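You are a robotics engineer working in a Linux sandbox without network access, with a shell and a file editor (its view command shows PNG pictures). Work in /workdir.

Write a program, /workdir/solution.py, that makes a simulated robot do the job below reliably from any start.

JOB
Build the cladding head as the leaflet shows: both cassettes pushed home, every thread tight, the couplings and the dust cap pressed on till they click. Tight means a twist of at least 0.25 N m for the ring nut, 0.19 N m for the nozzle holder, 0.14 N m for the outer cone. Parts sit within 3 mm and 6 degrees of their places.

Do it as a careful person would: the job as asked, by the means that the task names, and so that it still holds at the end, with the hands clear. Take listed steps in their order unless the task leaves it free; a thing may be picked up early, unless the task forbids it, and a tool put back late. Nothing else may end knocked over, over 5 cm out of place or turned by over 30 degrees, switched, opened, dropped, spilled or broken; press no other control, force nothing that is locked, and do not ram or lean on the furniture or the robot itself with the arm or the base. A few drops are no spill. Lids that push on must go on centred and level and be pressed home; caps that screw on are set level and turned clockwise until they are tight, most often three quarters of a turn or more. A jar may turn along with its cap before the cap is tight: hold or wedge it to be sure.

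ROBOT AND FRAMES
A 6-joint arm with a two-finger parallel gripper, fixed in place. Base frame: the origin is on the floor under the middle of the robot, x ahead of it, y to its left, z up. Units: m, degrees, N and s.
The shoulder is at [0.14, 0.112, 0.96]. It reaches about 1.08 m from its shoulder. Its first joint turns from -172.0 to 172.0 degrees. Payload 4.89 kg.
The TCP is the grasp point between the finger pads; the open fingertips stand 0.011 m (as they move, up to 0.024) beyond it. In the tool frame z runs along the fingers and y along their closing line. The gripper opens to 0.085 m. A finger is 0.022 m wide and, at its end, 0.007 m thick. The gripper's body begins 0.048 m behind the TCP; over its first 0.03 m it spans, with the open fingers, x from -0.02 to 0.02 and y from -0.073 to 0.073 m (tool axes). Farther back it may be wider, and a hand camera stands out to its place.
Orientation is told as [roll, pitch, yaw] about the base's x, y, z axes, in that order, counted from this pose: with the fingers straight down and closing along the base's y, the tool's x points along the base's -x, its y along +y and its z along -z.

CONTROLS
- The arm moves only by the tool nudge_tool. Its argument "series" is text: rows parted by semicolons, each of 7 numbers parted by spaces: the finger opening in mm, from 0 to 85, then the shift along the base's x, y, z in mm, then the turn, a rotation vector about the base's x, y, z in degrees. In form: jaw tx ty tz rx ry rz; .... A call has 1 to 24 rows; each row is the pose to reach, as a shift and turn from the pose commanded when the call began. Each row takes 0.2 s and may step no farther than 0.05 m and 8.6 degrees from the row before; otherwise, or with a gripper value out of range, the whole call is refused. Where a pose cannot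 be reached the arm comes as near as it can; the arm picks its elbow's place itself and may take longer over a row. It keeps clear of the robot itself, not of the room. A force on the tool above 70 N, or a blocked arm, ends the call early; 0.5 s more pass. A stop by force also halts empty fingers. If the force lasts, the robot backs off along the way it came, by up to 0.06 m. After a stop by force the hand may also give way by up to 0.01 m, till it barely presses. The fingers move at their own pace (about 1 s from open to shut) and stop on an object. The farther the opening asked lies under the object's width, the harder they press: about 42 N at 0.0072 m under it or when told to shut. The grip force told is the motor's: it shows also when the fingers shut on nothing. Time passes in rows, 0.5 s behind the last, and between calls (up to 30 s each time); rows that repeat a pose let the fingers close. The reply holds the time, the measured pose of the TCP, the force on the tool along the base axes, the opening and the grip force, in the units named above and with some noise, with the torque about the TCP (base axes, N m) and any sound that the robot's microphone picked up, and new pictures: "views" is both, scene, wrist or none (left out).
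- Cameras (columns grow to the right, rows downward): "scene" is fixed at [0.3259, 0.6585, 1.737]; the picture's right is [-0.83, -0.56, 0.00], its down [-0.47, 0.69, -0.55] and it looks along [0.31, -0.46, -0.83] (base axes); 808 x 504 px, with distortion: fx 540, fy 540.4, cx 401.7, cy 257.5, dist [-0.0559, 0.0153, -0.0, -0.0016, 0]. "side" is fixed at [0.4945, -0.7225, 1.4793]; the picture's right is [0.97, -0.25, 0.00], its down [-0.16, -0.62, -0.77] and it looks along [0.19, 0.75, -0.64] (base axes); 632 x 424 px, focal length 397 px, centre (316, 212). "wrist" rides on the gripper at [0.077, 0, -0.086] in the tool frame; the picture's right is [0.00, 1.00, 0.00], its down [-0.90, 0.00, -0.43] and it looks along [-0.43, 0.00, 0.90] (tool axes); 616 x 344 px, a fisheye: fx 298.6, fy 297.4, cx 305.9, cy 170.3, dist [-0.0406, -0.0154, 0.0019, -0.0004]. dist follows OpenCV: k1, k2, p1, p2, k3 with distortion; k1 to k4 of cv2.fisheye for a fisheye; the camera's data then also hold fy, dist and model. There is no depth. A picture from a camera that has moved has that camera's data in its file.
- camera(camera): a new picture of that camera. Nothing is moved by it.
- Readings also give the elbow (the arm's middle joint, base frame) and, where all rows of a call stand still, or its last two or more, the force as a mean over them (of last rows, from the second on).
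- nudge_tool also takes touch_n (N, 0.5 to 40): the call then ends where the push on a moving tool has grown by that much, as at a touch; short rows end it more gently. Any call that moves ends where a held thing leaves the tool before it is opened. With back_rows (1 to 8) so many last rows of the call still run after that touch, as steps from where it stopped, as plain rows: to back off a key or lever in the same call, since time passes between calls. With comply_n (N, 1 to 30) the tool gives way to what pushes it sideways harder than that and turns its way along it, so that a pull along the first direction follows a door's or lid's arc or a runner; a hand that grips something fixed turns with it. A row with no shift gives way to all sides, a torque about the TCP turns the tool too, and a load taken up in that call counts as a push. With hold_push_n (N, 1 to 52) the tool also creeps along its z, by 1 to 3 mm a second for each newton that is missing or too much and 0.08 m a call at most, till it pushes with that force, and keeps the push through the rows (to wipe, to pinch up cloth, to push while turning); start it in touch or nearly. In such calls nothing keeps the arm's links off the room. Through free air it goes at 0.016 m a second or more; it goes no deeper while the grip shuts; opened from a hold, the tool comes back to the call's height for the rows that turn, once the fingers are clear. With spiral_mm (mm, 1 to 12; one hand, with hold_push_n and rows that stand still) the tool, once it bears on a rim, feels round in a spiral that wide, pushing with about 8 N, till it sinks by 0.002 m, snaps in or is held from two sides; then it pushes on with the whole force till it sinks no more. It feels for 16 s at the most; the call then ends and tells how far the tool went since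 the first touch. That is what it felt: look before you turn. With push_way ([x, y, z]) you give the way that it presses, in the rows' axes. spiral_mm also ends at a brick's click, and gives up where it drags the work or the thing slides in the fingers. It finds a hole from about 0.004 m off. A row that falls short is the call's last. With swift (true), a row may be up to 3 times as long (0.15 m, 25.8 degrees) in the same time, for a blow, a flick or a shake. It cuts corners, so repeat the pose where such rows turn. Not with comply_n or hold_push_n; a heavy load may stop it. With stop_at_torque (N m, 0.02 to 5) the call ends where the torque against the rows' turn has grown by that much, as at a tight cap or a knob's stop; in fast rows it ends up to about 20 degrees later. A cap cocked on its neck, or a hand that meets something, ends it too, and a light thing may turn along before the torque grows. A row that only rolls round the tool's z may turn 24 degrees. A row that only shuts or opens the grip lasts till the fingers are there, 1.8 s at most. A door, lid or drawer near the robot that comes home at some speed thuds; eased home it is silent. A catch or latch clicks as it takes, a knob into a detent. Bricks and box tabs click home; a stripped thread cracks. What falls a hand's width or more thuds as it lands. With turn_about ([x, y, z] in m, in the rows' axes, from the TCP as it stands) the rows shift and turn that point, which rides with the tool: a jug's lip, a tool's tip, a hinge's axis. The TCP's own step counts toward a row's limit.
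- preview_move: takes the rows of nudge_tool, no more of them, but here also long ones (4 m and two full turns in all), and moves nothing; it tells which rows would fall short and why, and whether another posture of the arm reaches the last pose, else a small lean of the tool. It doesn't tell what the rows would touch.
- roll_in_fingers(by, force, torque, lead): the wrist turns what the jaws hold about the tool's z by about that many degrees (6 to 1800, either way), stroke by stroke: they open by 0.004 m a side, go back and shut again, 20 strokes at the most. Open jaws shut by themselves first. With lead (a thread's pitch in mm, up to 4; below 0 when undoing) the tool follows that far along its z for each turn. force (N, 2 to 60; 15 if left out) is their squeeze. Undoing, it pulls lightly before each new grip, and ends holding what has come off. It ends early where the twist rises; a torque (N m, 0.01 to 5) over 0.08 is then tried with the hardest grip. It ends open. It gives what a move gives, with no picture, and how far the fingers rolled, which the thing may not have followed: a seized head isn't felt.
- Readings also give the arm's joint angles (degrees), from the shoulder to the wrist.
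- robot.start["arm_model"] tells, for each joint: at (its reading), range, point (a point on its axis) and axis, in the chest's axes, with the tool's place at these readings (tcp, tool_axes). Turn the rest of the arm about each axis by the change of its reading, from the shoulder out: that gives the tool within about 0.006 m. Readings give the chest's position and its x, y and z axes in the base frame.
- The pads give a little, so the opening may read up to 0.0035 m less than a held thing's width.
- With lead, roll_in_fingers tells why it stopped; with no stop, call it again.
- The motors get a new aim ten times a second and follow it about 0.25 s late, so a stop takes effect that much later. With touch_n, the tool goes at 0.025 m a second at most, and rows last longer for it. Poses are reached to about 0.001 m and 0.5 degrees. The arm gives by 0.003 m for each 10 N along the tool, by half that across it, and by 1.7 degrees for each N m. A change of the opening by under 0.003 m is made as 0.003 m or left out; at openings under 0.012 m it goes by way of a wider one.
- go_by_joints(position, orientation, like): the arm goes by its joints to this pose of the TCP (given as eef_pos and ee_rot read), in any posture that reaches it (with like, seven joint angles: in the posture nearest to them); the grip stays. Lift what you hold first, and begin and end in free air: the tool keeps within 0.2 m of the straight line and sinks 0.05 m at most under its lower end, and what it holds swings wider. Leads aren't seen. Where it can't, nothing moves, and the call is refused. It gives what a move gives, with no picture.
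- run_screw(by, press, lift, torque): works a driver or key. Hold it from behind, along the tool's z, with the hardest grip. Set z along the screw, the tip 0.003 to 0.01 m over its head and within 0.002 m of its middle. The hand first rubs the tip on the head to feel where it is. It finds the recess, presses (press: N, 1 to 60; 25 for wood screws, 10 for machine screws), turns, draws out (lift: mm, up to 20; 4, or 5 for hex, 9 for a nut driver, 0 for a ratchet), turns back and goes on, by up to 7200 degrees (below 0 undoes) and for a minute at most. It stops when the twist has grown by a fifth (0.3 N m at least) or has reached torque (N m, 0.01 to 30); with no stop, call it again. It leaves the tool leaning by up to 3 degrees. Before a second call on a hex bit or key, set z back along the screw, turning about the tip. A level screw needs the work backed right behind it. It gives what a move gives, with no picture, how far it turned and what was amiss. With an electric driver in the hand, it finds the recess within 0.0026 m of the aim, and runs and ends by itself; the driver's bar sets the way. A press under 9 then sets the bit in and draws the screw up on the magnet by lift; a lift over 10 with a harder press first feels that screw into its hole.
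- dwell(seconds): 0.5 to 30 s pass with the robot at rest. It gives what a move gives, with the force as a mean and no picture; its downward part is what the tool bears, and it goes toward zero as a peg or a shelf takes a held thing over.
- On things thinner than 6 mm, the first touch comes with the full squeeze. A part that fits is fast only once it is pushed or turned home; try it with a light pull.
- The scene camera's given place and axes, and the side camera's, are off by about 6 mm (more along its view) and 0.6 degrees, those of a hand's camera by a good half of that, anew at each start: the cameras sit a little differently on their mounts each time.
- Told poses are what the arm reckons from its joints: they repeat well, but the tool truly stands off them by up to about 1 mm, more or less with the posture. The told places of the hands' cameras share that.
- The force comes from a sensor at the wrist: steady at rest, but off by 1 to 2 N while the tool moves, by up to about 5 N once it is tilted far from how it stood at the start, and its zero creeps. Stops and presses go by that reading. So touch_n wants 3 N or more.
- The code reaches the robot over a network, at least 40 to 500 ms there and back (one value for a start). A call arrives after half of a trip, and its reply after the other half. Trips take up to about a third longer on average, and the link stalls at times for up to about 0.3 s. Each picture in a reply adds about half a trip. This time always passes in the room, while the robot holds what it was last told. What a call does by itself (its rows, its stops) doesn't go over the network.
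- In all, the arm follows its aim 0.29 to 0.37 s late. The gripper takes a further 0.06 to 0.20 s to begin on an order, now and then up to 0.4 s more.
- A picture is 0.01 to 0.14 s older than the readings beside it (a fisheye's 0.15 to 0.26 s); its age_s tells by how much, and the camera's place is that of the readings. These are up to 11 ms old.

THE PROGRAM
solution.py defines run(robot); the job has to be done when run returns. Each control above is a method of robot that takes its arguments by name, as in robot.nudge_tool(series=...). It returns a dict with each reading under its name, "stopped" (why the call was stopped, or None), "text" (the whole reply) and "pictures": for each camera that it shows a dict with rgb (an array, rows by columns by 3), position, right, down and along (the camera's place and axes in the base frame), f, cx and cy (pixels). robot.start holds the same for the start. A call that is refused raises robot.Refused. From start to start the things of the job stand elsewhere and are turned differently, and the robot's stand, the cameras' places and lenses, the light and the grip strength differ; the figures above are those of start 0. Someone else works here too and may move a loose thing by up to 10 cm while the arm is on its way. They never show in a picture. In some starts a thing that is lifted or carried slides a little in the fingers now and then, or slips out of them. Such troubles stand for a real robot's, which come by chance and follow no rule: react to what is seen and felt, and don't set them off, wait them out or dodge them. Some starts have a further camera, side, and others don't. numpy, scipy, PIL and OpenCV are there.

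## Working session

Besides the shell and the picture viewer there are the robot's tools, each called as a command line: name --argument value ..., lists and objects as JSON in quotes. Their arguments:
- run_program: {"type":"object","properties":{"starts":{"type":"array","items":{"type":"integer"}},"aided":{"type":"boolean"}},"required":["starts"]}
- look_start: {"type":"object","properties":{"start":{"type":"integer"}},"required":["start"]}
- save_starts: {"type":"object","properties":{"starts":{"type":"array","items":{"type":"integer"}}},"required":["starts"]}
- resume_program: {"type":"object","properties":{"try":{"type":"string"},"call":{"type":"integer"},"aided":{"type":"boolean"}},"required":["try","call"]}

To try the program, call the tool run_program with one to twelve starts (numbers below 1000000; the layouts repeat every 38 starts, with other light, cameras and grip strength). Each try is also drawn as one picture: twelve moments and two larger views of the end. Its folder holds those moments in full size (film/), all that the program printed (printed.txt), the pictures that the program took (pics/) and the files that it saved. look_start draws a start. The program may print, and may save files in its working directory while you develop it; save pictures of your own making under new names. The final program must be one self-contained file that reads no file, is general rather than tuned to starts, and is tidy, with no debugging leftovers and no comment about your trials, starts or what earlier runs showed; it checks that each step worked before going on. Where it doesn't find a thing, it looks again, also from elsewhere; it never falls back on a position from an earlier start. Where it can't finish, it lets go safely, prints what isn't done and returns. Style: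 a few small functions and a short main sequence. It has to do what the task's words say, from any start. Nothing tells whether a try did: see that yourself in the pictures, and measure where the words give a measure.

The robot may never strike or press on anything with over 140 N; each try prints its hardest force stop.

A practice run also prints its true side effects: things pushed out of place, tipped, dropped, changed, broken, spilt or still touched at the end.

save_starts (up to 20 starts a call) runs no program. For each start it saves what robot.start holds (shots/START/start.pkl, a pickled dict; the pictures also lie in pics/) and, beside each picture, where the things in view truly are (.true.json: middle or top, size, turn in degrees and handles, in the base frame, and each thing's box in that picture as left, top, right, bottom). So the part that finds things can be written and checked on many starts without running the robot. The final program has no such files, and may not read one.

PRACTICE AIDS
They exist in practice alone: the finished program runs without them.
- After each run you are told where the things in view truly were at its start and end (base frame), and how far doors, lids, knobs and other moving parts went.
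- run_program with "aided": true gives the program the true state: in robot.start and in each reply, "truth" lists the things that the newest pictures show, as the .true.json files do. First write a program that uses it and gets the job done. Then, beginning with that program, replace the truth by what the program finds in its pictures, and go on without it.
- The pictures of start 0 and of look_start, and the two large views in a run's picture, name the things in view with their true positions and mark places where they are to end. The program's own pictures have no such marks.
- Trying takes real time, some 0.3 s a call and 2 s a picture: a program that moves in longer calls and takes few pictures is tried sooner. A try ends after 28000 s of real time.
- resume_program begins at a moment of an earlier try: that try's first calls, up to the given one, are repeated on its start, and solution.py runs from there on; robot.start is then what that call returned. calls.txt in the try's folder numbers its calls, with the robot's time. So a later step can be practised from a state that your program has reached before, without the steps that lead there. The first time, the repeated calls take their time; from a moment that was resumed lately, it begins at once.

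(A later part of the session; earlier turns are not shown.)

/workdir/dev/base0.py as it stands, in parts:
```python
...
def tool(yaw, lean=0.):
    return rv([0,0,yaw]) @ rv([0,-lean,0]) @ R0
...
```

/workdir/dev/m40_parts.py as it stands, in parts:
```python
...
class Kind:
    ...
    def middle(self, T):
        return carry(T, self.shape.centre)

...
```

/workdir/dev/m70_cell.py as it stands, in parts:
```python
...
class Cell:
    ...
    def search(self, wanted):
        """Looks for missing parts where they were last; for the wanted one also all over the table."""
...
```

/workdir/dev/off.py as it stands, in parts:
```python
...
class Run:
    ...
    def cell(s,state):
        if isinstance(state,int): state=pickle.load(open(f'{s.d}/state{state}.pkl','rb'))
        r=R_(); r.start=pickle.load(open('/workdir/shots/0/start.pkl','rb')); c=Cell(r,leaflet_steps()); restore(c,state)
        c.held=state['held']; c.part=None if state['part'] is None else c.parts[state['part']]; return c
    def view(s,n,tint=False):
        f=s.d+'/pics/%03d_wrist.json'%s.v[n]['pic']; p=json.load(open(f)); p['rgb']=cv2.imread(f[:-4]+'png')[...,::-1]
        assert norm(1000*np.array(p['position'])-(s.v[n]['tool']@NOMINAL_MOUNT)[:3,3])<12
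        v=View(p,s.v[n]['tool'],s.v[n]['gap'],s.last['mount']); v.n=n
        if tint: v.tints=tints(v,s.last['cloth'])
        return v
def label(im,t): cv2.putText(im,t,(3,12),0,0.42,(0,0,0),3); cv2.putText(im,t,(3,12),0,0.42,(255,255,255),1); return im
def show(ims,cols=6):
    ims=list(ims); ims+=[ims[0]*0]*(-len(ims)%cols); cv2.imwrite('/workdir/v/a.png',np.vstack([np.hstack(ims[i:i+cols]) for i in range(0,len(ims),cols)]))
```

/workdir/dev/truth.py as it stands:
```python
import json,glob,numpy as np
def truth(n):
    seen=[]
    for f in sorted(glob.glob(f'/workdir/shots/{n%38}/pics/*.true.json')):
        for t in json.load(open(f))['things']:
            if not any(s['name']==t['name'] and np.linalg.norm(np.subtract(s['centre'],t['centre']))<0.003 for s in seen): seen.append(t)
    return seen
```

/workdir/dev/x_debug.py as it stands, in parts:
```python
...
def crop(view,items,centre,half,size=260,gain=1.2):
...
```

run_program --starts '[18,15,28,30,1,24]'

```text
start 18: the program ran to its end; ended at 1329 s after 343 calls; force stops 1, the hardest at 70 N; side effects: none; picture: runs/020_start18/film.png
truly, at the start (base frame, m): lens cassette middle [0.647, 0.403, 0.747], turned -42.0 degrees; window cassette middle [0.888, 0.278, 0.747], turned 6.0 degrees; insulator ring middle [0.583, 0.649, 0.745], turned 18.0 degrees; cooling jacket middle [0.844, 0.449, 0.751], turned 164.0 degrees; spacer ring middle [0.73, 0.504, 0.745], turned -61.0 degrees; jet carrier middle [0.899, 0.662, 0.755], turned -34.0 degrees; gas diffuser middle [0.809, 0.531, 0.745], turned 39.0 degrees; inner cone middle [0.703, -0.086, 0.758], turned 12.0 degrees; powder jet middle [0.87, -0.111, 0.764], turned -80.0 degrees; powder jet middle [0.648,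 -0.055, 0.764], turned 3.0 degrees; powder jet middle [0.945, -0.035, 0.764], turned -128.0 degrees; powder jet middle [0.901, -0.179, 0.764], turned -66.0 degrees; blue coupling middle [0.654, 0.297, 0.748], turned -26.0 degrees; red coupling middle [0.681, -0.021, 0.748], turned -43.0 degrees; green coupling middle [0.634, 0.117, 0.748], turned -44.0 degrees; ring nut middle [0.771, 0.433, 0.747], turned 171.0 degrees
truly, at the end (base frame, m): lens cassette middle [0.752, 0.3, 0.765], turned -90.0 degrees; window cassette middle [0.752, 0.3, 0.789], turned -90.0 degrees; insulator ring middle [0.775, 0.3, 0.811], turned 4.0 degrees; cooling jacket middle [0.775, 0.3, 0.827], turned -17.0 degrees; spacer ring middle [0.775, 0.3, 0.843], turned -77.0 degrees; jet carrier middle [0.775, 0.3, 0.863], turned 0.0 degrees; gas diffuser middle [0.775, 0.3, 0.877], turned 23.0 degrees; inner cone middle [0.775, 0.3, 0.936], turned 29.0 degrees; powder jet middle [0.741, 0.334, 0.883], turned -105.0 degrees; powder jet middle [0.81, 0.335, 0.883], turned 61.0 degrees; powder jet middle [0.81, 0.265, 0.883], turned -68.0 degrees; powder jet middle [0.74, 0.265, 0.883], turned -7.0 degrees; blue coupling middle [0.755, 0.362, 0.813], turned 141.0 degrees; red coupling middle [0.795, 0.362, 0.813], turned 23.0 degrees; green coupling middle [0.775, 0.238, 0.813], turned -46.0 degrees; ring nut middle [0.775, 0.3, 0.889], turned 75.0 degrees
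  trouble at 81: the red coupling was missed
The cladding head is built.
calls 343 clock 1329 real 790 cpu 47

start 15: the program ran to its end; ended at 1378 s after 344 calls; force stops 0; side effects: none; picture: runs/020_start15/film.png
truly, at the start (base frame, m): lens cassette middle [0.569, 0.517, 0.747], turned -86.0 degrees; window cassette middle [0.534, -0.117, 0.747], turned -170.0 degrees; insulator ring middle [0.47, 0.163, 0.745], turned -68.0 degrees; cooling jacket middle [0.645, 0.402, 0.751], turned 11.0 degrees; spacer ring middle [0.654, 0.724, 0.745], turned -95.0 degrees; jet carrier middle [0.777, 0.636, 0.755], turned -77.0 degrees; gas diffuser middle [0.786, 0.291, 0.745], turned 86.0 degrees; inner cone middle [0.466, -0.147, 0.747], turned -135.0 degrees; powder jet middle [0.832, 0.188, 0.764], turned -34.0 degrees; powder jet middle [0.79, 0.073, 0.764], turned -47.0 degrees; powder jet middle [0.915, 0.032, 0.764], turned -10.0 degrees; powder jet middle [0.763, 0.109, 0.764], turned 153.0 degrees; blue coupling middle [0.799, -0.15, 0.748], turned -70.0 degrees; red coupling middle [0.526, 0.048, 0.748], turned 110.0 degrees; green coupling middle [0.478, 0.026, 0.748], turned -61.0 degrees; ring nut middle [0.519, 0.269, 0.747], turned -172.0 degrees
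truly, at the end (base frame, m): lens cassette middle [0.652, 0.25, 0.765], turned -90.0 degrees; window cassette middle [0.652, 0.25, 0.789], turned -90.0 degrees; insulator ring middle [0.675, 0.25, 0.811], turned -53.0 degrees; cooling jacket middle [0.675, 0.25, 0.827], turned -4.0 degrees; spacer ring middle [0.675, 0.25, 0.843], turned 10.0 degrees; jet carrier middle [0.675, 0.25, 0.863], turned -90.0 degrees; gas diffuser middle [0.675, 0.25, 0.877], turned 130.0 degrees; inner cone middle [0.675, 0.25, 0.936], turned 50.0 degrees; powder jet middle [0.709, 0.284, 0.883], turned 11.0 degrees; powder jet middle [0.64, 0.215, 0.883], turned -3.0 degrees; powder jet middle [0.709, 0.215, 0.883], turned 21.0 degrees; powder jet middle [0.64, 0.285, 0.883], turned 107.0 degrees; blue coupling middle [0.655, 0.312, 0.813], turned 90.0 degrees; red coupling middle [0.695, 0.312, 0.813], turned -18.0 degrees; green coupling middle [0.675, 0.188, 0.813], turned -9.0 degrees; ring nut middle [0.675, 0.25, 0.889], turned 167.0 degrees
  trouble at 222: the inner cone did not come along
The cladding head is built.
calls 344 clock 1378 real 798 cpu 47

start 28: the program ran to its end; ended at 1456 s after 392 calls; force stops 0; side effects: none; picture: runs/020_start28/film.png
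truly, at the start (base frame, m): lens cassette middle [0.9, 0.349, 0.747], turned 131.0 degrees; window cassette middle [0.653, 0.292, 0.747], turned -113.0 degrees; insulator ring middle [0.798, 0.677, 0.745], turned 7.0 degrees; cooling jacket middle [0.661, 0.455, 0.751], turned 20.0 degrees; spacer ring middle [0.744, 0.385, 0.745], turned 35.0 degrees; jet carrier middle [0.944, 0.55, 0.755], turned 11.0 degrees; gas diffuser middle [0.778, 0.563, 0.745], turned 112.0 degrees; inner cone middle [0.822, 0.051, 0.747], turned -57.0 degrees; powder jet middle [0.603, -0.02, 0.764], turned -17.0 degrees; powder jet middle [0.769, 0.065, 0.764], turned 73.0 degrees; powder jet middle [0.93, 0.047, 0.764], turned 56.0 degrees; powder jet middle [0.622, -0.064, 0.764], turned 11.0 degrees; blue coupling middle [0.612, -0.197, 0.748], turned 69.0 degrees; red coupling middle [0.855, -0.285, 0.748], turned -175.0 degrees; green coupling middle [0.925, -0.026, 0.748], turned 29.0 degrees; ring nut middle [0.715, 0.54, 0.747], turned -95.0 degrees
truly, at the end (base frame, m): lens cassette middle [0.802, 0.2, 0.765], turned -90.0 degrees; window cassette middle [0.802, 0.2, 0.789], turned -90.0 degrees; insulator ring middle [0.825, 0.2, 0.811], turned 52.0 degrees; cooling jacket middle [0.825, 0.2, 0.827], turned -25.0 degrees; spacer ring middle [0.825, 0.2, 0.843], turned 20.0 degrees; jet carrier middle [0.825, 0.2, 0.863], turned 0.0 degrees; gas diffuser middle [0.825, 0.2, 0.877], turned -158.0 degrees; inner cone middle [0.825, 0.2, 0.936], turned 13.0 degrees; powder jet middle [0.86, 0.166, 0.883], turned -47.0 degrees; powder jet middle [0.86, 0.235, 0.883], turned 122.0 degrees; powder jet middle [0.79, 0.235, 0.883], turned 12.0 degrees; powder jet middle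 [0.79, 0.165, 0.883], turned 72.0 degrees; blue coupling middle [0.805, 0.262, 0.813], turned 95.0 degrees; red coupling middle [0.845, 0.262, 0.813], turned 71.0 degrees; green coupling middle [0.825, 0.138, 0.813], turned -68.0 degrees; ring nut middle [0.825, 0.2, 0.889], turned -157.0 degrees
  trouble at 210: the ring nut slipped out
The cladding head is built.
calls 392 clock 1456 real 880 cpu 65

start 30: the program ran to its end; ended at 1079 s after 309 calls; force stops 0; side effects: none; picture: runs/020_start30/film.png
truly, at the start (base frame, m): lens cassette middle [0.652, 0.621, 0.747], turned -77.0 degrees; window cassette middle [0.619, -0.009, 0.747], turned 55.0 degrees; insulator ring middle [0.626, 0.534, 0.745], turned -68.0 degrees; cooling jacket middle [0.669, 0.094, 0.751], turned -25.0 degrees; spacer ring middle [0.689, 0.392, 0.745], turned 172.0 degrees; jet carrier middle [0.882, 0.491, 0.755], turned 50.0 degrees; gas diffuser middle [0.784, 0.359, 0.745], turned -90.0 degrees; inner cone middle [0.883, -0.205, 0.758], turned -161.0 degrees; powder jet middle [0.857, -0.198, 0.747], turned 139.0 degrees; powder jet middle [0.67, 0.183, 0.764], turned 175.0 degrees; powder jet middle [0.739, -0.037, 0.764], turned -66.0 degrees; powder jet middle [0.613, -0.264, 0.764], turned -126.0 degrees; blue coupling middle [0.947, -0.087, 0.748], turned -2.0 degrees; red coupling middle [0.815, -0.355, 0.748], turned 68.0 degrees; green coupling middle [0.75, 0.022, 0.748], turned -23.0 degrees; ring nut middle [0.517, 0.297, 0.747], turned -10.0 degrees
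truly, at the end (base frame, m): lens cassette middle [0.752, 0.151, 0.765], turned -90.0 degrees; window cassette middle [0.752, 0.151, 0.789], turned -90.0 degrees; insulator ring middle [0.626, 0.534, 0.745], turned -68.0 degrees; cooling jacket middle [0.585, -0.41, 0.751], turned -63.0 degrees; spacer ring middle [0.689, 0.392, 0.745], turned 172.0 degrees; jet carrier middle [0.882, 0.491, 0.755], turned 50.0 degrees; gas diffuser middle [0.784, 0.359, 0.745], turned -90.0 degrees; inner cone middle [0.883, -0.205, 0.758], turned -161.0 degrees; powder jet middle [0.857, -0.198, 0.747], turned 139.0 degrees; powder jet middle [0.668, 0.21, 0.747], turned -172.0 degrees; powder jet middle [0.739, -0.037, 0.764], turned -66.0 degrees; powder jet middle [0.613, -0.264, 0.764], turned -126.0 degrees; blue coupling middle [0.748, 0.191, 0.814], turned -8.0 degrees; red coupling middle [0.795, 0.212, 0.813], turned 106.0 degrees; green coupling middle [0.75, 0.022, 0.748], turned -23.0 degrees; ring nut middle [0.517, 0.297, 0.747], turned -10.0 degrees
  trouble at 31: the powder jet did not come along
  trouble at 123: the blue coupling did not click
  trouble at 152: the blue coupling was not found
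  trouble at 178: the blue coupling was not found
  trouble at 204: the blue coupling was not found
  trouble at 230: the blue coupling was not found
  trouble at 256: the blue coupling was not found
  trouble at 282: the blue coupling was not found
  trouble at 308: the blue coupling was not found
Stopped: the blue coupling was not found. Not done: blue coupling, green coupling, insulator ring, cooling jacket, spacer ring, jet carrier, gas diffuser, ring nut, nozzle holder, inner cone, outer cone, powder jet, powder jet, powder jet, powder jet, dust cap.
calls 309 clock 1079 real 687 cpu 88

start 1: the program ran to its end; ended at 951 s after 245 calls; force stops 0; side effects: none; picture: runs/020_start1/film.png
truly, at the start (base frame, m): lens cassette middle [0.603, -0.181, 0.747], turned -7.0 degrees; window cassette middle [0.627, -0.59, 0.747], turned -69.0 degrees; insulator ring middle [0.673, -0.104, 0.745], turned 172.0 degrees; cooling jacket middle [0.748, -0.159, 0.751], turned -169.0 degrees; spacer ring middle [0.892, -0.258, 0.745], turned 12.0 degrees; jet carrier middle [0.956, -0.051, 0.755], turned -21.0 degrees; gas diffuser middle [0.721, -0.487, 0.745], turned -90.0 degrees; inner cone middle [0.555, -0.493, 0.758], turned -25.0 degrees; powder jet middle [0.566, -0.695, 0.764], turned 136.0 degrees; powder jet middle [0.468, -0.399, 0.764], turned 107.0 degrees; powder jet middle [0.502, -0.471, 0.764], turned 13.0 degrees; powder jet middle [0.445, -0.36, 0.764], turned 152.0 degrees; blue coupling middle [0.538, -0.756, 0.748], turned -41.0 degrees; red coupling middle [0.523, -0.606, 0.748], turned 167.0 degrees; green coupling middle [0.348, -0.509, 0.748], turned -99.0 degrees; ring nut middle [0.805, -0.33, 0.747], turned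 -32.0 degrees
truly, at the end (base frame, m): lens cassette middle [0.638, -0.355, 0.765], turned -135.0 degrees; window cassette middle [0.638, -0.355, 0.789], turned -135.0 degrees; insulator ring middle [0.654, -0.371, 0.811], turned 128.0 degrees; cooling jacket middle [0.654, -0.371, 0.827], turned 161.0 degrees; spacer ring middle [0.654, -0.372, 0.843], turned -2.0 degrees; jet carrier middle [0.654, -0.372, 0.863], turned -45.0 degrees; gas diffuser middle [0.654, -0.372, 0.877], turned -60.0 degrees; inner cone middle [0.654, -0.372, 0.936], turned 5.0 degrees; powder jet middle [0.566, -0.695, 0.764], turned 136.0 degrees; powder jet middle [0.468, -0.399, 0.764], turned 107.0 degrees; powder jet middle [0.502, -0.471, 0.764], turned 13.0 degrees; powder jet middle [0.445, -0.36, 0.764], turned 152.0 degrees; blue coupling middle [0.684, -0.313, 0.813], turned 56.0 degrees; red coupling middle [0.712, -0.342, 0.813], turned 135.0 degrees; green coupling middle [0.61, -0.415, 0.813], turned -86.0 degrees; ring nut middle [0.654, -0.371, 0.889], turned -70.0 degrees
  trouble at 126: the insulator ring slipped out
  trouble at 237: the arm was stopped on its way
  trouble at 238: the arm was stopped on its way
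  trouble at 239: the arm was stopped on its way
  trouble at 240: the arm was stopped on its way
  trouble at 241: the arm was stopped on its way
  trouble at 242: the arm was stopped on its way
  trouble at 243: the arm was stopped on its way
  trouble at 244: the arm was stopped on its way
Stopped: the arm was stopped on its way. Not done: outer cone, powder jet, powder jet, powder jet, powder jet, dust cap.
calls 245 clock 951 real 595 cpu 44

start 24: the program ran to its end; ended at 1382 s after 335 calls; force stops 0; side effects: none; picture: runs/020_start24/film.png
truly, at the start (base frame, m): lens cassette middle [0.621, 0.053, 0.747], turned 88.0 degrees; window cassette middle [0.606, -0.049, 0.747], turned 106.0 degrees; insulator ring middle [0.68, 0.271, 0.745], turned -98.0 degrees; cooling jacket middle [0.868, 0.015, 0.751], turned -159.0 degrees; spacer ring middle [0.741, 0.42, 0.745], turned 70.0 degrees; jet carrier middle [0.889, 0.44, 0.755], turned -180.0 degrees; gas diffuser middle [0.593, 0.132, 0.745], turned -125.0 degrees; inner cone middle [0.535, -0.337, 0.758], turned 57.0 degrees; powder jet middle [0.612, -0.129, 0.764], turned 58.0 degrees; powder jet middle [0.915, -0.141, 0.764], turned 160.0 degrees; powder jet middle [0.698, -0.149, 0.747], turned -91.0 degrees; powder jet middle [0.594, -0.188, 0.764], turned -41.0 degrees; blue coupling middle [0.63, -0.285, 0.748], turned 130.0 degrees; red coupling middle [0.645, -0.222, 0.748], turned -1.0 degrees; green coupling middle [0.549, -0.27, 0.748], turned -73.0 degrees; ring nut middle [0.778, 0.186, 0.747], turned 41.0 degrees
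truly, at the end (base frame, m): lens cassette middle [0.752, 0.05, 0.765], turned -90.0 degrees; window cassette middle [0.752, 0.05, 0.789], turned -90.0 degrees; insulator ring middle [0.775, 0.051, 0.811], turned -143.0 degrees; cooling jacket middle [0.775, 0.05, 0.827], turned -174.0 degrees; spacer ring middle [0.775, 0.051, 0.843], turned 55.0 degrees; jet carrier middle [0.775, 0.051, 0.863], turned 180.0 degrees; gas diffuser middle [0.775, 0.05, 0.877], turned -126.0 degrees; inner cone middle [0.775, 0.05, 0.936], turned 85.0 degrees; powder jet middle [0.81, 0.085, 0.883], turned 133.0 degrees; powder jet middle [0.741, 0.085, 0.883], turned 130.0 degrees; powder jet middle [0.741, 0.016, 0.883], turned -147.0 degrees; powder jet middle [0.81, 0.016, 0.883], turned -56.0 degrees; blue coupling middle [0.755, 0.112, 0.812], turned 178.0 degrees; red coupling middle [0.795, 0.113, 0.813], turned 75.0 degrees; green coupling middle [0.775, -0.012, 0.813], turned -60.0 degrees; ring nut middle [0.775, 0.05, 0.889], turned 94.0 degrees
The cladding head is built.
calls 335 clock 1381 real 813 cpu 54
```

```bash
cd /workdir; sed -n '/ PLAN.*powder jet/,/\[3[4-6]\]/p' runs/020_start30/trace.txt | head -30 | cut -c1-220; echo ....; sed -n '/== 3/,/\[127\]/p' runs/020_start30/trace.txt | cut -c1-250
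```

```text
 PLAN 0.1s powder jet ASIDE (584 415 763.7 t0 h-142) 1.25 1.25 0u 0u w 14 open 28 from (669 183 763.8 t0 h0)
       [26] nudge  p [668.6 183.4 829.9] gap 27.9/28.2 g 0 F [-0.4  0.2  0.6] 
  confirm powder jet [ 0.47 -0.21  0.  ] [0. 0. 0.] match 0.66 like 0.78
       [27] nudge  p [669.9 183.5 799.8] gap 27.9/28.2 g 0 F [0.1 0.5 0.5] 
       [28] nudge touch_n=6 p [668.8 182.6 779.6] gap 27.9/28.2 g 0 F [-0.2  0.8  0.1] 
       [29] nudge  p [669.4 183.1 779.6] gap 13.9/6.20 g 21 F [-0.3  1.1  0.6] 
       [30] nudge  p [670.6 183.4 787.9] gap 13.9/6.20 g 21 F [-0.4  0.2 -0.4] 
      ![31] nudge  p [669.6 183.7 829.8] gap 6.1/6.20 g 0 F [-0.2  0.4  0.1] stopped in row 3: the held thing left the tool; the commanded pose is now the measured one
  TROUBLE Trouble('the powder jet did not come along')
  LOST powder jet recover
       [32] nudge  p [669.6 183.7 830.1] gap 21.1/21.2 g 0 F [-0.1  0.2  0.1] 
       [33] nudge  p [638.4 225.7 924.6] gap 85.3/85.0 g 0 F [-0.1  0.3 -0.4] 
       [34] nudge  p [620.1 168.7 924.9] gap 85.3/85.0 g 0 F [-0.4  0.5 -0.3] 
....
== 3 blue coupling call 88 t 266
 PLAN 0.6s blue coupling ASIDE (735 -385 747.9 t90 h105) -0.81 -0.31 25d 25d w 41 open 55 from (946 -87 747.9 t90 h178)
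       [89] nudge  p [943.7 -90.2 804.8] gap 54.7/55.0 g 0 F [-0.1 -0.2  2. ] 
       [90] nudge  p [944.5 -89.4 816.8] gap 54.7/55.0 g 0 F [-0.4  0.   1.8] 
  confirm blue coupling [1.38 0.4  0.  ] [-0.    0.    0.24] match 0.80 like 0.78
       [91] nudge  p [946.1 -89.7 786.5] gap 54.7/55.0 g 0 F [0.  0.2 1.9] 
       [92] nudge touch_n=6 p [946.8 -89.2 767. ] gap 54.7/55.0 g 0 F [-0.2 -0.5  1.6] 
       [93] nudge  p [946.8 -89.2 767.2] gap 40.8/33.0 g 31 F [-0.4 -0.5  2.1] 
       [94] nudge  p [947.6 -89.9 775. ] gap 40.8/33.0 g 31 F [-0.2  0.   1.5] 
       [95] nudge  p [947.5 -90.  817.4] gap 40.8/33.0 g 31 F [-0.6  0.7  1.8] 
       [96] nudge  p [ 732.3 -385.3  817.5] gap 40.8/33.0 g 31 F [-1.2  0.8  0.6] 
  in hand [ 0.19  0.06  0.16  0.02 -0.06  0.03] match 0.86 
       [97] nudge  p [ 732.5 -385.2  777.2] gap 40.8/33.0 g 31 F [-1.6  1.2  0.9] 
      ![98] nudge touch_n=3.5 p [ 732.7 -385.3  767.4] gap 40.8/33.0 g 32 F [-1.4  0.9  1.8] stopped in row 10: touch
       [99] nudge  p [ 732.7 -385.3  767.4] gap 47.9/48.0 g 0 F [-1.7  1.1  1. ] 
       [100] nudge  p [ 732.5 -384.9  816.9] gap 47.9/48.0 g 0 F [-1.   1.   1.1] 
  confirm blue coupling NO [0. 0. 0.] match 0.23 like 0.35
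  LOST blue coupling leave_on_table
       [101] nudge  p [ 743.5 -334.1  925.3] gap 84.7/85.0 g 0 F [-0.1  0.4  0.1] 
       [102] nudge  p [ 689.3 -358.5  924.8] gap 84.7/85.0 g 0 F [-0.5  0.7  0.4] 
       [103] nudge  p [ 695.7 -418.4  924.3] gap 84.7/85.0 g 0 F [-0.4  0.4  0. ] 
  STOCK of 3 views rack (775 -179 750.0 t0 h0)
  SEARCHED blue coupling (728 -387 747.9 t90 h108)
 PLAN 0.1s blue coupling seat 0.05 0.05 40d 50u w 16 open 30 from (728 -387 747.9 t90 h108)
       [104] nudge  p [ 722.9 -371.8  817.7] gap 29.9/29.8 g 0 F [-1.   1.9 -1.6] 
  confirm blue coupling [-0.08  0.21  0.  ] [-0.   -0.   -3.07] match 0.76 like 0.55
       [105] nudge  p [ 723.3 -371.8  787.2] gap 29.9/29.8 g 0 F [-0.7  1.6 -2. ] 
       [106] nudge touch_n=6 p [ 724.1 -371.3  767.1] gap 29.9/29.8 g 0 F [-1.2  1.4 -1.3] 
       [107] nudge  p [ 724.1 -371.3  767.2] gap 15.6/7.80 g 22 F [-0.6  1.4 -1. ] 
       [108] nudge  p [ 723.1 -372.   775.5] gap 15.6/7.80 g 21 F [-0.5  1.5 -2.1] 
       [109] nudge  p [ 723.  -372.1  817.3] gap 15.6/7.80 g 22 F [-0.9  1.1 -2.3] 
       [110] nudge  p [782.5 155.6 980.2] gap 15.6/7.80 g 21 F [ 0.5  1.  -2.3] 
       [111] nudge  p [754.7 231.  864.8] gap 15.6/7.80 g 21 F [ 0.   1.8 -2.4] 
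  in hand [-0.36  0.06  0.7   0.02  4.8   0.02] match 0.49 
       [112] nudge  p [754.3 231.5 845.9] gap 15.6/7.80 g 21 F [-0.4  2.  -2.3] 
   left 13.5 [-0.01 -0.08 13.46 -0.12  0.21  0.28]
      ![113] nudge touch_n=4 p [754.  231.6 841.5] gap 15.6/7.80 g 21 F [-0.3  1.2 -1.8] stopped in row 5: touch
   left 9.1 [-0.11 -0.38  9.06 -0.12  0.21  0.28]
      ![114] nudge hold_push_n=9 spiral_mm=3.5 p [754.2 228.  835.2] gap 15.6/7.80 g 21 F [-0.3  1.4 -0.5] the tool went since the first touch: [0.0001, -0.0038, -0.0063] | stopped in row 4: it sank and bears again, or is held from two sides; the com
   left 2.9 [ 3.8   0.25  2.93  0.53 -0.29  0.35]
       [115] nudge  p [754.2 228.  835.2] gap 22.8/22.8 g 0 F [-0.5  1.8 -2. ] 
       [116] nudge  p [754.4 228.1 874.8] gap 22.8/22.8 g 0 F [-0.2  1.6 -2.9] 
       [117] nudge  p [754.4 212.9 892. ] gap 0.0/0.00 g 26 F [-0.9  0.1  0.1] 
       [118] nudge  p [754.  211.7 873.1] gap 0.0/0.00 g 26 F [0.4 0.4 0.8] 
       [119] nudge touch_n=4 p [755.1 211.9 853. ] gap 0.0/0.00 g 26 F [-0.1  0.8  0.7] 
       [120] nudge  p [754.7 212.3 897.6] gap 0.0/0.00 g 26 F [0.1 0.3 0.2] 
       [121] nudge  p [745.  237.2 893.8] gap 84.7/85.0 g 0 F [-0.2  0.5 -0.4] 
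  seated blue coupling 2.73 score 0.33
       [122] nudge  p [727.5 211.6 894.3] gap 84.7/85.0 g 0 F [-0.6  0.6  0.3] 
  seated blue coupling 2.46 score 0.20
       [123] nudge  p [773.8 230.2 893.6] gap 84.7/85.0 g 0 F [-0.1 -0.1 -0.6] 
  seated blue coupling 2.86 score 0.28
  LOST blue coupling look_at_seat
  TROUBLE Trouble('the blue coupling did not click')
       [124] nudge  p [723.7 254.3 924.7] gap 84.7/85.0 g 0 F [0.  0.4 0.2] 
       [125] nudge  p [704.1 196.7 924.7] gap 84.7/85.0 g 0 F [ 0.1  0.6 -0.2] 
       [126] nudge  p [778.8 165.7 924.6] gap 84.7/85.0 g 0 F [-0.4  0.3  0.2] 
  STOCK of 3 views rack (775 -179 750.0 t0 h0)
  SEARCHED blue coupling None
       [127] nudge  p [ 599.4 -303.5  992.7] gap 84.7/85.0 g 0 F [0.1 0.  0.1] 
```

```bash
cd /workdir; sed -n '/== 13/,/\[239\]/p' runs/020_start1/trace.txt | cut -c1-300; echo; grep -n -B14 -A8 "70 N\|force on the tool" runs/020_start18/trace.txt | cut -c1-300 | head -60
```

```text
== 13 outer cone call 236 t 931
 PLAN 0.1s outer cone ASIDE (654 -138 758.4 t0 h167) -1.19 -0.69 50d 60u w 30 open 44 from (192 -599 751.6 t110 h145)
      ![237] nudge  p [ 178.1 -610.2  932. ] gap 44.0/44.0 g 0 F [-2.3  3.  -1.3] out of reach, approached as far as the arm can: row 20 (row 20: the arm would meet the robot's body; short by 0.042 m and 0.0 degrees)
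  TROUBLE Trouble('the arm was stopped on its way')
 PLAN 0.2s outer cone ASIDE (654 -138 758.4 t0 h167) -1.19 -0.69 50d 60u w 30 open 44 from (192 -599 751.6 t110 h145)
      ![238] nudge  p [ 178.2 -610.2  932.2] gap 44.0/44.0 g 0 F [-1.9  3.  -1.5] out of reach, approached as far as the arm can: row 2 (row 2: the arm would meet the robot's body; short by 0.033 m and 0.0 degrees)
  TROUBLE Trouble('the arm was stopped on its way')
 PLAN 0.2s outer cone ASIDE (654 -138 758.4 t0 h167) -1.19 -0.69 50d 60u w 30 open 44 from (192 -599 751.6 t110 h145)
      ![239] nudge  p [ 178.2 -610.2  932.2] gap 44.0/44.0 g 0 F [-1.9  3.  -1.2] out of reach, approached as far as the arm can: row 2 (row 2: the arm would meet the robot's body; short by 0.033 m and 0.0 degrees)

200-  in hand [-1.07  0.03  0.05  0.03  2.48  0.03] match 0.55 CHANGED [-1.4   0.01  0.53 -0.    0.    0.  ]
201-       [132] nudge  p [784.9 220.3 847.4] gap 16.1/7.80 g 22 F [-1.2  0.2  0.3] 
202-   left 13.7 [-0.2  -0.09 13.74 -0.05 -0.   -0.26]
203-      ![133] nudge touch_n=4 p [784.9 220.1 837.5] gap 16.1/7.80 g 23 F [-0.5  1.   1.3] stopped in row 8: touch
204-   left 3.8 [-0.37 -0.05  3.84 -0.11 -0.   -0.34]
205-      ![134] nudge hold_push_n=9 spiral_mm=3.5 p [788.2 218.5 828.7] gap 15.7/7.80 g 23 F [-6.2  7.1  8.3] the tool went since the first touch: [0.0028, -0.0015, -0.0082]
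206-   left -4.5 [-2.57 -0.24 -4.46  0.38 -1.39  4.02]
207-       [135] nudge  p [788.2 218.7 828.8] gap 22.7/22.8 g 0 F [-1.3  0.3  0.4] 
208-       [136] nudge  p [789.3 216.  866.6] gap 22.7/22.8 g 0 F [-1.2  0.2 -0.1] 
209-       [137] nudge  p [774.9 237.8 892.4] gap 0.0/0.00 g 28 F [-0.3 -0.6  0.4] 
210-       [138] nudge  p [774.9 237.8 873. ] gap 0.0/0.00 g 27 F [-0.6 -0.4  0.8] 
211-      ![139] nudge touch_n=4 p [774.5 238.2 862.5] gap 0.0/0.00 g 24 F [-0.5 -0.4  1.4] stopped in row 8: touch
212-       [140] nudge hold_push_n=24 p [775.8 237.8 862.3] gap 0.0/0.00 g 24 F [-2.2 -1.  23.4] 
213-       [141] nudge hold_push_n=26 p [775.3 238.3 860.5] gap 0.0/0.00 g 24 F [-3.1  0.  25.2] 
214:      ![142] nudge hold_push_n=28 p [774.  239.7 856.7] gap 0.0/0.00 g 27 F [-2.  -0.9  2.8] heard: snap | stops so far: 1, the hardest at 70 N | stopped in row 7: the force on the tool passed its limit at 70 N (the readings are from after the stop); the commanded pose is now the measured one
215:      ![143] nudge  p [774.6 237.9 896.8] gap 0.0/0.00 g 27 F [-0.1 -0.8 -0.1] stops so far: 1, the hardest at 70 N
216-== 5 insulator ring call 143 t 424
217- PLAN 0.9s insulator ring seat 0.02 0.02 35u 35u w 52 open 66 from (583 649 745.0 t0 h-0)
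218:      ![144] nudge  p [586.2 646.4 815.2] gap 66.1/66.0 g 0 F [-1.2 -0.2  1. ] stops so far: 1, the hardest at 70 N
219-  confirm insulator ring [-0.25 -0.16 -0.  ] [ 0.  0. -0.] match 0.88 like 0.90
220:      ![145] nudge  p [586.9 647.1 785.7] gap 66.1/66.0 g 0 F [-1.  -0.3  1.3] stops so far: 1, the hardest at 70 N
221:      ![146] nudge touch_n=6 p [586.2 646.2 765.5] gap 66.1/66.0 g 0 F [-1.1 -0.2  1. ] stops so far: 1, the hardest at 70 N
222:      ![147] nudge  p [586.2 646.2 765.8] gap 52.2/44.0 g 33 F [-1.4 -0.3  1.3] stops so far: 1, the hardest at 70 N
223:      ![148] nudge  p [586.4 647.6 773. ] gap 52.2/44.0 g 33 F [-1.1 -0.6  0.4] stops so far: 1, the hardest at 70 N
224:      ![149] nudge  p [586.7 647.3 814.8] gap 52.2/44.0 g 33 F [-1.  -0.5  0.3] stops so far: 1, the hardest at 70 N
225:      ![150] nudge  p [777.6 297.6 949.8] gap 52.2/44.0 g 33 F [-0.9 -0.4  0.3] stops so far: 1, the hardest at 70 N
226-  in hand [ 0.1  -0.01 -0.16  0.   -0.18 -0.  ] match 0.80 
227:      ![151] nudge  p [778.  297.  937.6] gap 52.2/44.0 g 33 F [-0.9 -0.3  0.6] stops so far: 1, the hardest at 70 N
228-   left 105.8 [ -0.31  -0.19 105.78  -0.08  -0.    -0.11]
229:      ![152] nudge touch_n=4 p [777.9 297.4 847.8] gap 52.2/44.0 g 33 F [-0.6  0.   0.8] stops so far: 1, the hardest at 70 N
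230:      ![153] nudge touch_n=4 p [777.9 297.2 831.9] gap 52.2/44.0 g 33 F [-1.1 -0.1  1.5] stops so far: 1, the hardest at 70 N | stopped in row 5: touch
231-   left 0.1 [-0.05 -0.26  0.09 -0.08 -0.1  -0.11]
232:      ![154] nudge  p [777.9 297.2 831.9] gap 59.5/59.0 g 0 F [-1.  -0.1  0.7] stops so far: 1, the hardest at 70 N
233:      ![155] nudge  p [778.  296.9 949.4] gap 59.5/59.0 g 0 F [-0.9  0.1  1.1] stops so far: 1, the hardest at 70 N
234-  seated insulator ring 1.23 score 1.37
235-== 6 cooling jacket call 155 t 458
236- PLAN 0.9s cooling jacket seat 0.50 0.50 35u 35u w 56 open 70 from (844 449 751.0 t0 h1)
237:      ![156] nudge  p [837.6 421.2 969.8] gap 70.7/70.0 g 0 F [-0.6  0.1 -0.1] stops so far: 1, the hardest at 70 N
238:      ![157] nudge  p [840.8 452.4 814.9] gap 70.7/70.0 g 0 F [ 0.2  0.7 -0.3] stops so far: 1, the hardest at 70 N
239-  confirm cooling jacket [-0.19  0.39 -0.  ] [-0. -0. -0.] match 0.90 like 0.88
240:      ![158] nudge  p [840.3 452.6 785.1] gap 70.7/70.0 g 0 F [-0.2  0.4 -0.3] stops so far: 1, the hardest at 70 N
241:      ![159] nudge touch_n=6 p [840.4 452.5 764.2] gap 70.7/70.0 g 0 F [ 0.1  0.9 -0.4] stops so far: 1, the hardest at 70 N
242:      ![160] nudge  p [840.3 452.5 764.4] gap 56.0/48.0 g 33 F [ 0.2  0.6 -0.3] stops so far: 1, the hardest at 70 N
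243:      ![161] nudge  p [840.9 453.1 772.7] gap 56.0/48.0 g 33 F [-0.4  0.6 -1.6] stops so far: 1, the hardest at 70 N
244:      ![162] nudge  p [841.1 453.  814.6] gap 56.0/48.0 g 33 F [ 0.1  0.9 -1.6] stops so far: 1, the hardest at 70 N
245:      ![163] nudge  p [ 792.5  333.3 1013. ] gap 56.0/48.0 g 33 F [-1.  -0.1 -0.3] stops so far: 1, the hardest at 70 N
246:      ![164] nudge  p [778.2 297.  948.5] gap 56.0/48.0 g 34 F [-0.6  0.1 -0.6] stops so far: 1, the hardest at 70 N
247-  in hand [-0.05  0.05  0.29 -0.01  0.07 -0.01] match 0.84 
248:      ![165] nudge  p [778.1 297.2 936.3] gap 56.0/48.0 g 33 F [-1.  -0.2  0.5] stops so far: 1, the hardest at 70 N
249-   left 95.9 [ 0.32 -0.5  95.86 -0.25  0.2   0.1 ]
250:      ![166] nudge touch_n=4 p [778.3 296.9 852.1] gap 56.0/48.0 g 33 F [-1.3  0.  -0.1] stops so far: 1, the hardest at 70 N
251:      ![167] nudge touch_n=4 p [778.3 296.8 840.7] gap 56.0/48.0 g 33 F [-1.   0.2  1.4] stops so far: 1, the hardest at 70 N | stopped in row 4: touch
252-   left 0.3 [-0.06 -0.33  0.27 -0.17  0.1   0.05]
253:      ![168] nudge  p [778.3 296.8 840.7] gap 63.3/63.0 g 0 F [-1.3  0.   0.5] stops so far: 1, the hardest at 70 N
254:      ![169] nudge  p [778.3 296.4 948.3] gap 63.3/63.0 g 0 F [-1.  -0.1  0.6] stops so far: 1, the hardest at 70 N
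255-  seated cooling jacket -0.21 score 1.14
256-== 7 spacer ring call 169 t 501
257- PLAN 0.1s spacer ring seat 0.83 0.83 0u 0u w 46 open 60 from (730 504 745.0 t0 h-0)
258:      ![170] nudge  p [729.9 503.9 814.4] gap 60.5/60.0 g 0 F [-0.2 -0.4  0.1] stops so far: 1, the hardest at 70 N
259-  confirm spacer ring [ 0.11  0.3  -0.  ] [ 0. -0. -0.] match 0.85 like 0.66
```

```bash
cd /workdir; cat > dev/cstat.py <<'EOF'
import sys,glob,re
pat,what=sys.argv[1],sys.argv[2]
for d in sorted(sum((glob.glob(f'/workdir/runs/{p}') for p in pat.split(',')),[])):
    try: s=open(d+'/trace.txt').read()
    except: continue
    for sec in re.split(r'\n(?= PLAN)',s):
        head=sec.split('\n')[0]
        if not re.search(what,head) or ' seat ' not in head: continue
        out=[d.split('/')[-1].replace('_start','/'),head.split()[2][:5],' '.join(re.findall(r'\d+[du] \d+[du]',head))]; last=None
        for l in sec.split('\n')[1:]:
            if l.startswith('=='): break
            if 'in hand' in l: v=[float(x) for x in re.findall(r'-?\d+\.\d*',l)]; out.append('H(%.1f,%.1f,%.1f t%.1f m%.2f%s)'%(v[0],v[1],v[2],v[4],v[6],' C' if 'CHANGED' in l else ''))
            elif l.startswith('   left'):
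                v=[float(x) for x in re.findall(r'-?\d+\.\d*',l)]
                t='%.1f(%.1f,%.1f)'%(v[0],v[1],v[2])
                if t!=last: out.append(t)
                last=t
            elif 'spiral' in l: out.append('S')
            elif 'hold_push' in l: out.append('P'+re.search(r'hold_push_n=(\d+)',l).group(1)+'*'*('snap' in l)+'!'*('70 N (' in l))
            elif 'snap' in l: out.append('*')
            elif 'TROUBLE' in l: out.append('TR '+l.split('(')[1][:30])
            elif 'seated' in l: out.append('seat '+' '.join(l.split()[-3::2]))
        g=re.findall(r' g (\d+) ',sec); print(*out,'g',g[5] if len(g)>5 else '')
EOF
python3 dev/cstat.py '017*,018*,020*' coupling
```

```text
017/0 red 45d 45u H(-0.5,0.1,-1.2 t0.6 m0.72) 13.8(0.6,-0.0) 6.0(1.2,0.2) S -0.7(3.0,0.6) seat -1.64 0.41 * g 42
017/0 blue 40d 50u H(-0.7,0.0,-0.2 t2.1 m0.54) 14.3(-0.9,0.4) 6.7(-0.2,0.1) S -1.1(0.5,-0.5) seat -2.54 0.46 * g 28
017/0 green 35d 55u H(-0.6,0.1,-0.4 t2.4 m0.56) 14.4(0.3,-0.5) 6.6(0.0,-0.1) S -1.2(-0.3,-0.3) seat -3.26 0.40 * g 28
018/1 red 30u 60d H(-0.1,-0.1,0.3 t-1.1 m0.67) 14.0(-0.5,-0.1) 7.5(-0.2,0.2) S -0.3(3.0,0.3) seat 1.63 0.33 g 20
018/14 red 45d 45u H(-1.6,0.0,-0.9 t1.6 m0.40 C) 13.7(-0.4,0.6) 6.0(-0.5,0.1) S -2.4(0.8,-0.5) seat 0.41 0.45 * g 22
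018/14 blue 35u 55d H(0.3,0.1,-0.3 t-0.1 m0.68) 13.9(0.0,-0.3) 8.2(0.0,-0.3) S 0.7(0.3,0.3) seat 0.62 0.75 * g 23
018/14 green 35d 55u H(-0.7,0.0,-0.2 t2.3 m0.65) 13.6(-0.7,0.3) 5.0(-0.0,0.1) S -0.0(-0.1,-0.1) seat -3.53 0.65 * g 23
018/22 red 45u 45d H(-0.2,0.0,0.2 t-0.9 m0.76) 13.4(0.7,-0.2) 7.6(0.3,-0.1) S 0.8(1.0,-0.0) seat 1.04 0.67 * g 25
018/22 blue 25u 65d H(-0.2,-0.0,0.1 t0.4 m0.85) 14.0(0.0,0.1) 4.1(0.2,0.2) S 0.7(1.3,0.2) seat 0.80 0.76 * g 25
018/22 green 40d 50u H(-1.0,0.1,0.1 t2.2 m0.61) 14.0(-0.1,-0.1) 6.4(0.1,-0.1) S -2.2(3.0,-0.7) seat 1.92 0.34 * g 24
018/30 red 40d 50u TR 'the red coupling is not where g 
018/30 red 45d 45u H(-1.2,0.1,-0.4 t1.9 m0.31) 14.3(-0.3,-0.1) 4.7(-0.7,0.2) S -1.5(0.5,-1.2) seat -2.22 0.40 * g 20
018/30 blue 40d 50u H(-0.4,0.0,0.4 t5.0 m0.52 C) 13.9(0.0,0.2) 5.0(0.0,0.1) S -4.0(1.7,-0.7) seat -0.86 0.48 * g 21
018/30 green 35d 55u H(-0.7,0.0,-0.0 t2.5 m0.59) 14.7(-0.3,-0.5) 5.5(-0.4,-0.1) S -2.7(1.4,0.3) seat -2.44 0.64 * g 21
018/4 red 40d 50u H(-0.5,0.0,-0.0 t2.0 m0.51) 13.9(0.3,-0.3) 6.9(-0.2,-0.3) S -0.3(-0.2,0.2) seat -2.30 0.65 * g 39
018/4 blue 45d 45u H(-1.5,-0.0,-0.6 t1.9 m0.36) 14.2(0.2,-0.5) 6.6(-0.2,-0.1) S -1.3(1.0,-0.6) seat -0.80 0.46 * g 26
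018/4 green 35d 55u H(-0.6,0.1,-0.1 t2.2 m0.59) 14.3(0.2,-0.2) 5.9(0.1,-0.0) S -0.4(-0.1,-0.1) seat -3.16 0.64 * g 27
018/6 red 45d 45u H(-1.3,-0.0,-0.9 t-0.5 m0.48) 13.8(-0.2,-0.4) 6.2(-0.0,0.0) S -2.0(-0.7,0.6) seat -2.30 0.26 * g 20
018/6 blue 45d 45u H(-1.4,0.0,-0.9 t0.3 m0.44) 13.9(-0.0,0.1) 5.2(0.2,-0.1) S -2.0(0.8,-0.7) seat -1.69 0.48 * g 22
018/6 green 35d 55u H(-0.8,0.1,-0.1 t4.8 m0.61 C) 14.3(-0.9,-0.3) 5.7(-0.1,0.1) S -3.1(1.7,0.4) seat -1.08 0.53 * g 22
020/1 red 30u 60d H(-0.5,-0.0,0.5 t-0.8 m0.68) 14.0(-0.2,-0.2) 6.9(-0.2,0.3) S -0.5(0.1,0.8) P24* g 20
020/1 blue 40d 50u H(-0.6,-0.1,-0.2 t2.3 m0.55) 13.7(-0.4,0.1) 5.5(0.0,-0.1) S -1.5(-1.0,0.1) P24 P26* g 22
020/1 green 35d 55u H(-0.8,0.1,0.2 t2.5 m0.63) 13.4(-0.3,-0.5) 5.2(0.1,0.0) S -2.1(1.7,-0.9) P24* g 22
020/15 red 35d 55u H(-0.2,-0.0,-0.1 t-0.0 m0.69) 13.4(-0.1,-0.1) 5.0(0.2,-0.4) S -0.6(0.9,0.4) P24* g 28
020/15 blue 35d 55u H(-0.7,0.1,-0.0 t1.8 m0.66) 14.2(-0.4,0.5) 5.4(0.1,0.1) S -2.5(-0.4,0.4) P24 P26* g 28
020/15 green 35d 55u H(-0.7,0.1,0.0 t1.9 m0.68) 13.5(-0.4,0.5) 5.1(0.3,0.2) S -2.0(2.2,0.2) P24* g 29
020/18 red 30d 60u TR 'the red coupling was missed') g 0
020/18 red 45d 45u H(-1.6,0.1,-0.8 t0.3 m0.40 C) 14.3(-0.3,0.1) 4.0(-0.8,0.1) S -4.4(0.5,-0.2) P24* g 25
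020/18 blue 45d 45u H(-1.5,0.1,-0.6 t0.3 m0.51 C) 14.3(-0.0,0.1) 5.4(-0.5,0.2) S -4.0(0.0,-0.2) P24* g 23
020/18 green 35d 55u H(-1.1,0.0,0.1 t2.5 m0.55 C) 13.7(-0.2,-0.1) 3.8(-0.4,-0.1) S -4.5(-2.6,-0.2) P24 P26 P28*! g 22
020/24 red 30d 60u H(0.0,0.2,-0.3 t-0.3 m0.76) 13.8(0.2,-0.2) 6.6(-0.1,0.0) S 0.5(0.2,-0.1) P24* g 21
020/24 blue 45u 45d H(-0.5,0.2,0.7 t-0.2 m0.69) 13.7(0.3,0.4) 6.7(0.3,-0.2) S 0.9(0.0,-0.4) P24* g 23
020/24 green 35d 55u H(-0.6,0.1,0.1 t2.1 m0.51) 14.2(0.1,0.0) 4.2(0.1,0.0) S -2.2(-0.7,-0.4) P24* g 23
020/28 red 45d 45u TR 'the red coupling lies differe g 
020/28 red 45d 45u H(-1.5,0.0,-0.5 t1.8 m0.39 C) 14.2(-0.1,0.0) 4.8(-0.6,-0.1) S -2.3(-0.9,-0.3) P24* g 22
020/28 blue 40d 50u H(-1.0,0.0,-0.1 t2.0 m0.48 C) 14.3(-0.1,0.0) 4.9(-0.1,-0.3) S -2.6(1.2,-0.9) P24* g 21
020/28 green 35d 55u H(-0.8,0.1,-0.1 t1.9 m0.56 C) 13.5(0.2,-0.3) 3.4(0.3,0.3) S -3.4(3.2,-0.6) P24* g 21
020/30 red 40d 50u TR 'the red coupling lies differe g 
020/30 red 45d 45u H(-1.1,-0.1,-0.1 t3.2 m0.49 C) 13.3(-0.5,0.5) 6.3(-1.1,0.3) S -2.9(0.3,-0.4) P24* g 19
020/30 blue 40d 50u H(-0.4,0.1,0.7 t4.8 m0.49) 13.5(-0.0,-0.1) 9.1(-0.1,-0.4) S 2.9(3.8,0.2) seat 2.73 0.33 seat 2.46 0.20 seat 2.86 0.28 TR 'the blue coupling did not cli TR 'the blue coupling was not fou TR 'the blue coupling was not fou TR 'the blue coupling was not fou TR 'the blue coupling was not fou TR 'the blue coupling was not fou TR 'the blue coupling was not fou TR 'the blue coupling was not fou g 22
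```

```bash
cd /workdir; cat > /tmp/t3.py <<'EOF'
exec(open('/workdir/dev/off.py').read())
ims=[]
for name,n in (('020_start30',111),('020_start24',None),('020_start18',None),('020_start1',None)):
    r=Run(name)
    for e in r.events:
        if e['tag']=='hand' and e['state']['part'] in (2,3,4):
            c=r.cell(e['state']); v=r.view(e['view']); k=c.part.kind; A=v.tool@e['before']
            if A[2,2]<.9: continue
            ims.append(label(crop(v,[(k.shape,A)],k.middle(A),26,size=380,gain=1.5),'%s %d'%(name,e['view'])))
show(ims,4)
EOF
OMP_NUM_THREADS=1 python3 /tmp/t3.py
```

```text
Traceback (most recent call last):
  File "/tmp/t3.py", line 7, in <module>
    c=r.cell(e['state']); v=r.view(e['view']); k=c.part.kind; A=v.tool@e['before']
                            ~~~~~~^^^^^^^^^^^
  File "<string>", line 38, in view
FileNotFoundError: [Errno 2] No such file or directory: '/workdir/runs/020_start30/pics/028_wrist.json'
```

View /workdir/v/a.png

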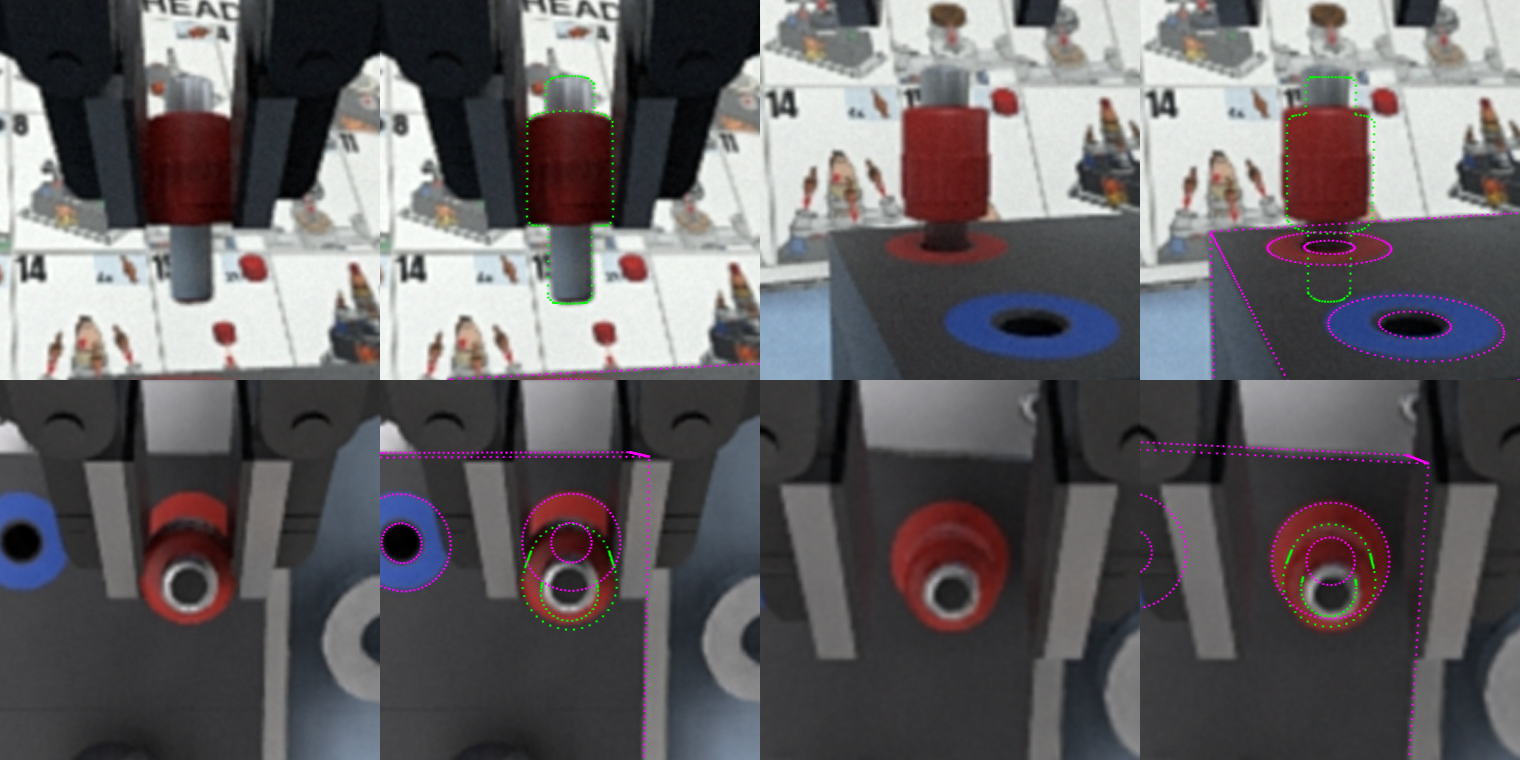

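```bash
cd /workdir; ls runs/020_start30/pics/*_wrist.png | xargs -n1 basename | cut -c1-3 | tr '\n' ' '; echo; ls runs/020_start24/pics/*_wrist.png | xargs -n1 basename | cut -c1-3 | tr '\n' ' '; du -sh runs; df -h /workdir | tail -1
```

```text
000 001 002 004 005 007 008 012 013 015 016 018 019 023 030 036 037 046 048 049 051 059 071 074 083 092 093 095 103 109 117 124 128 130 131 132 133 141 147 153 154 155 157 158 159 160 161 163 164 165 167 170 171 172 173 174 177 178 179 180 181 183 184 186 187 188 189 190 191 193 194 195 197 199 200 202 203 204 206 207 208 210 211 213 214 215 216 217 219 220 221 222 223 224 226 229 230 231 232 233 235 237 238 239 240 242 243 244 245 246 248 249 250 251 252 253 255 258 259 260 261 262 264 265 266 267 268 271 272 273 274 275 276 277 278 279 281 282 284 286 287 288 289 290 293 294 295 296 297 299 300 301 302 303 304 305 307 308 309 310 312 314 315 316 317 318 321 322 323 324 325 327 328 329 330 331 332 333 334 336 337 338 340 342 343 344 345 346 348 349 350 352 353 355 356 357 358 359 360 
000 001 002 004 005 007 008 012 013 015 016 018 019 023 033 038 041 048 060 063 072 082 084 092 098 106 115 121 128 136 142 149 157 163 164 171 175 176 183 189 190 196 201 202 209 213 214 221 225 226 233 250 251 253 254 255 256 262 274 275 281 285 286 294 298 299 305 317 318 324 328 330 331 337 342 344 346 352 356 357 365 369 370 371 377 386 787M	runs
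/dev/vda        252G  2.5G   79G   3% /
```

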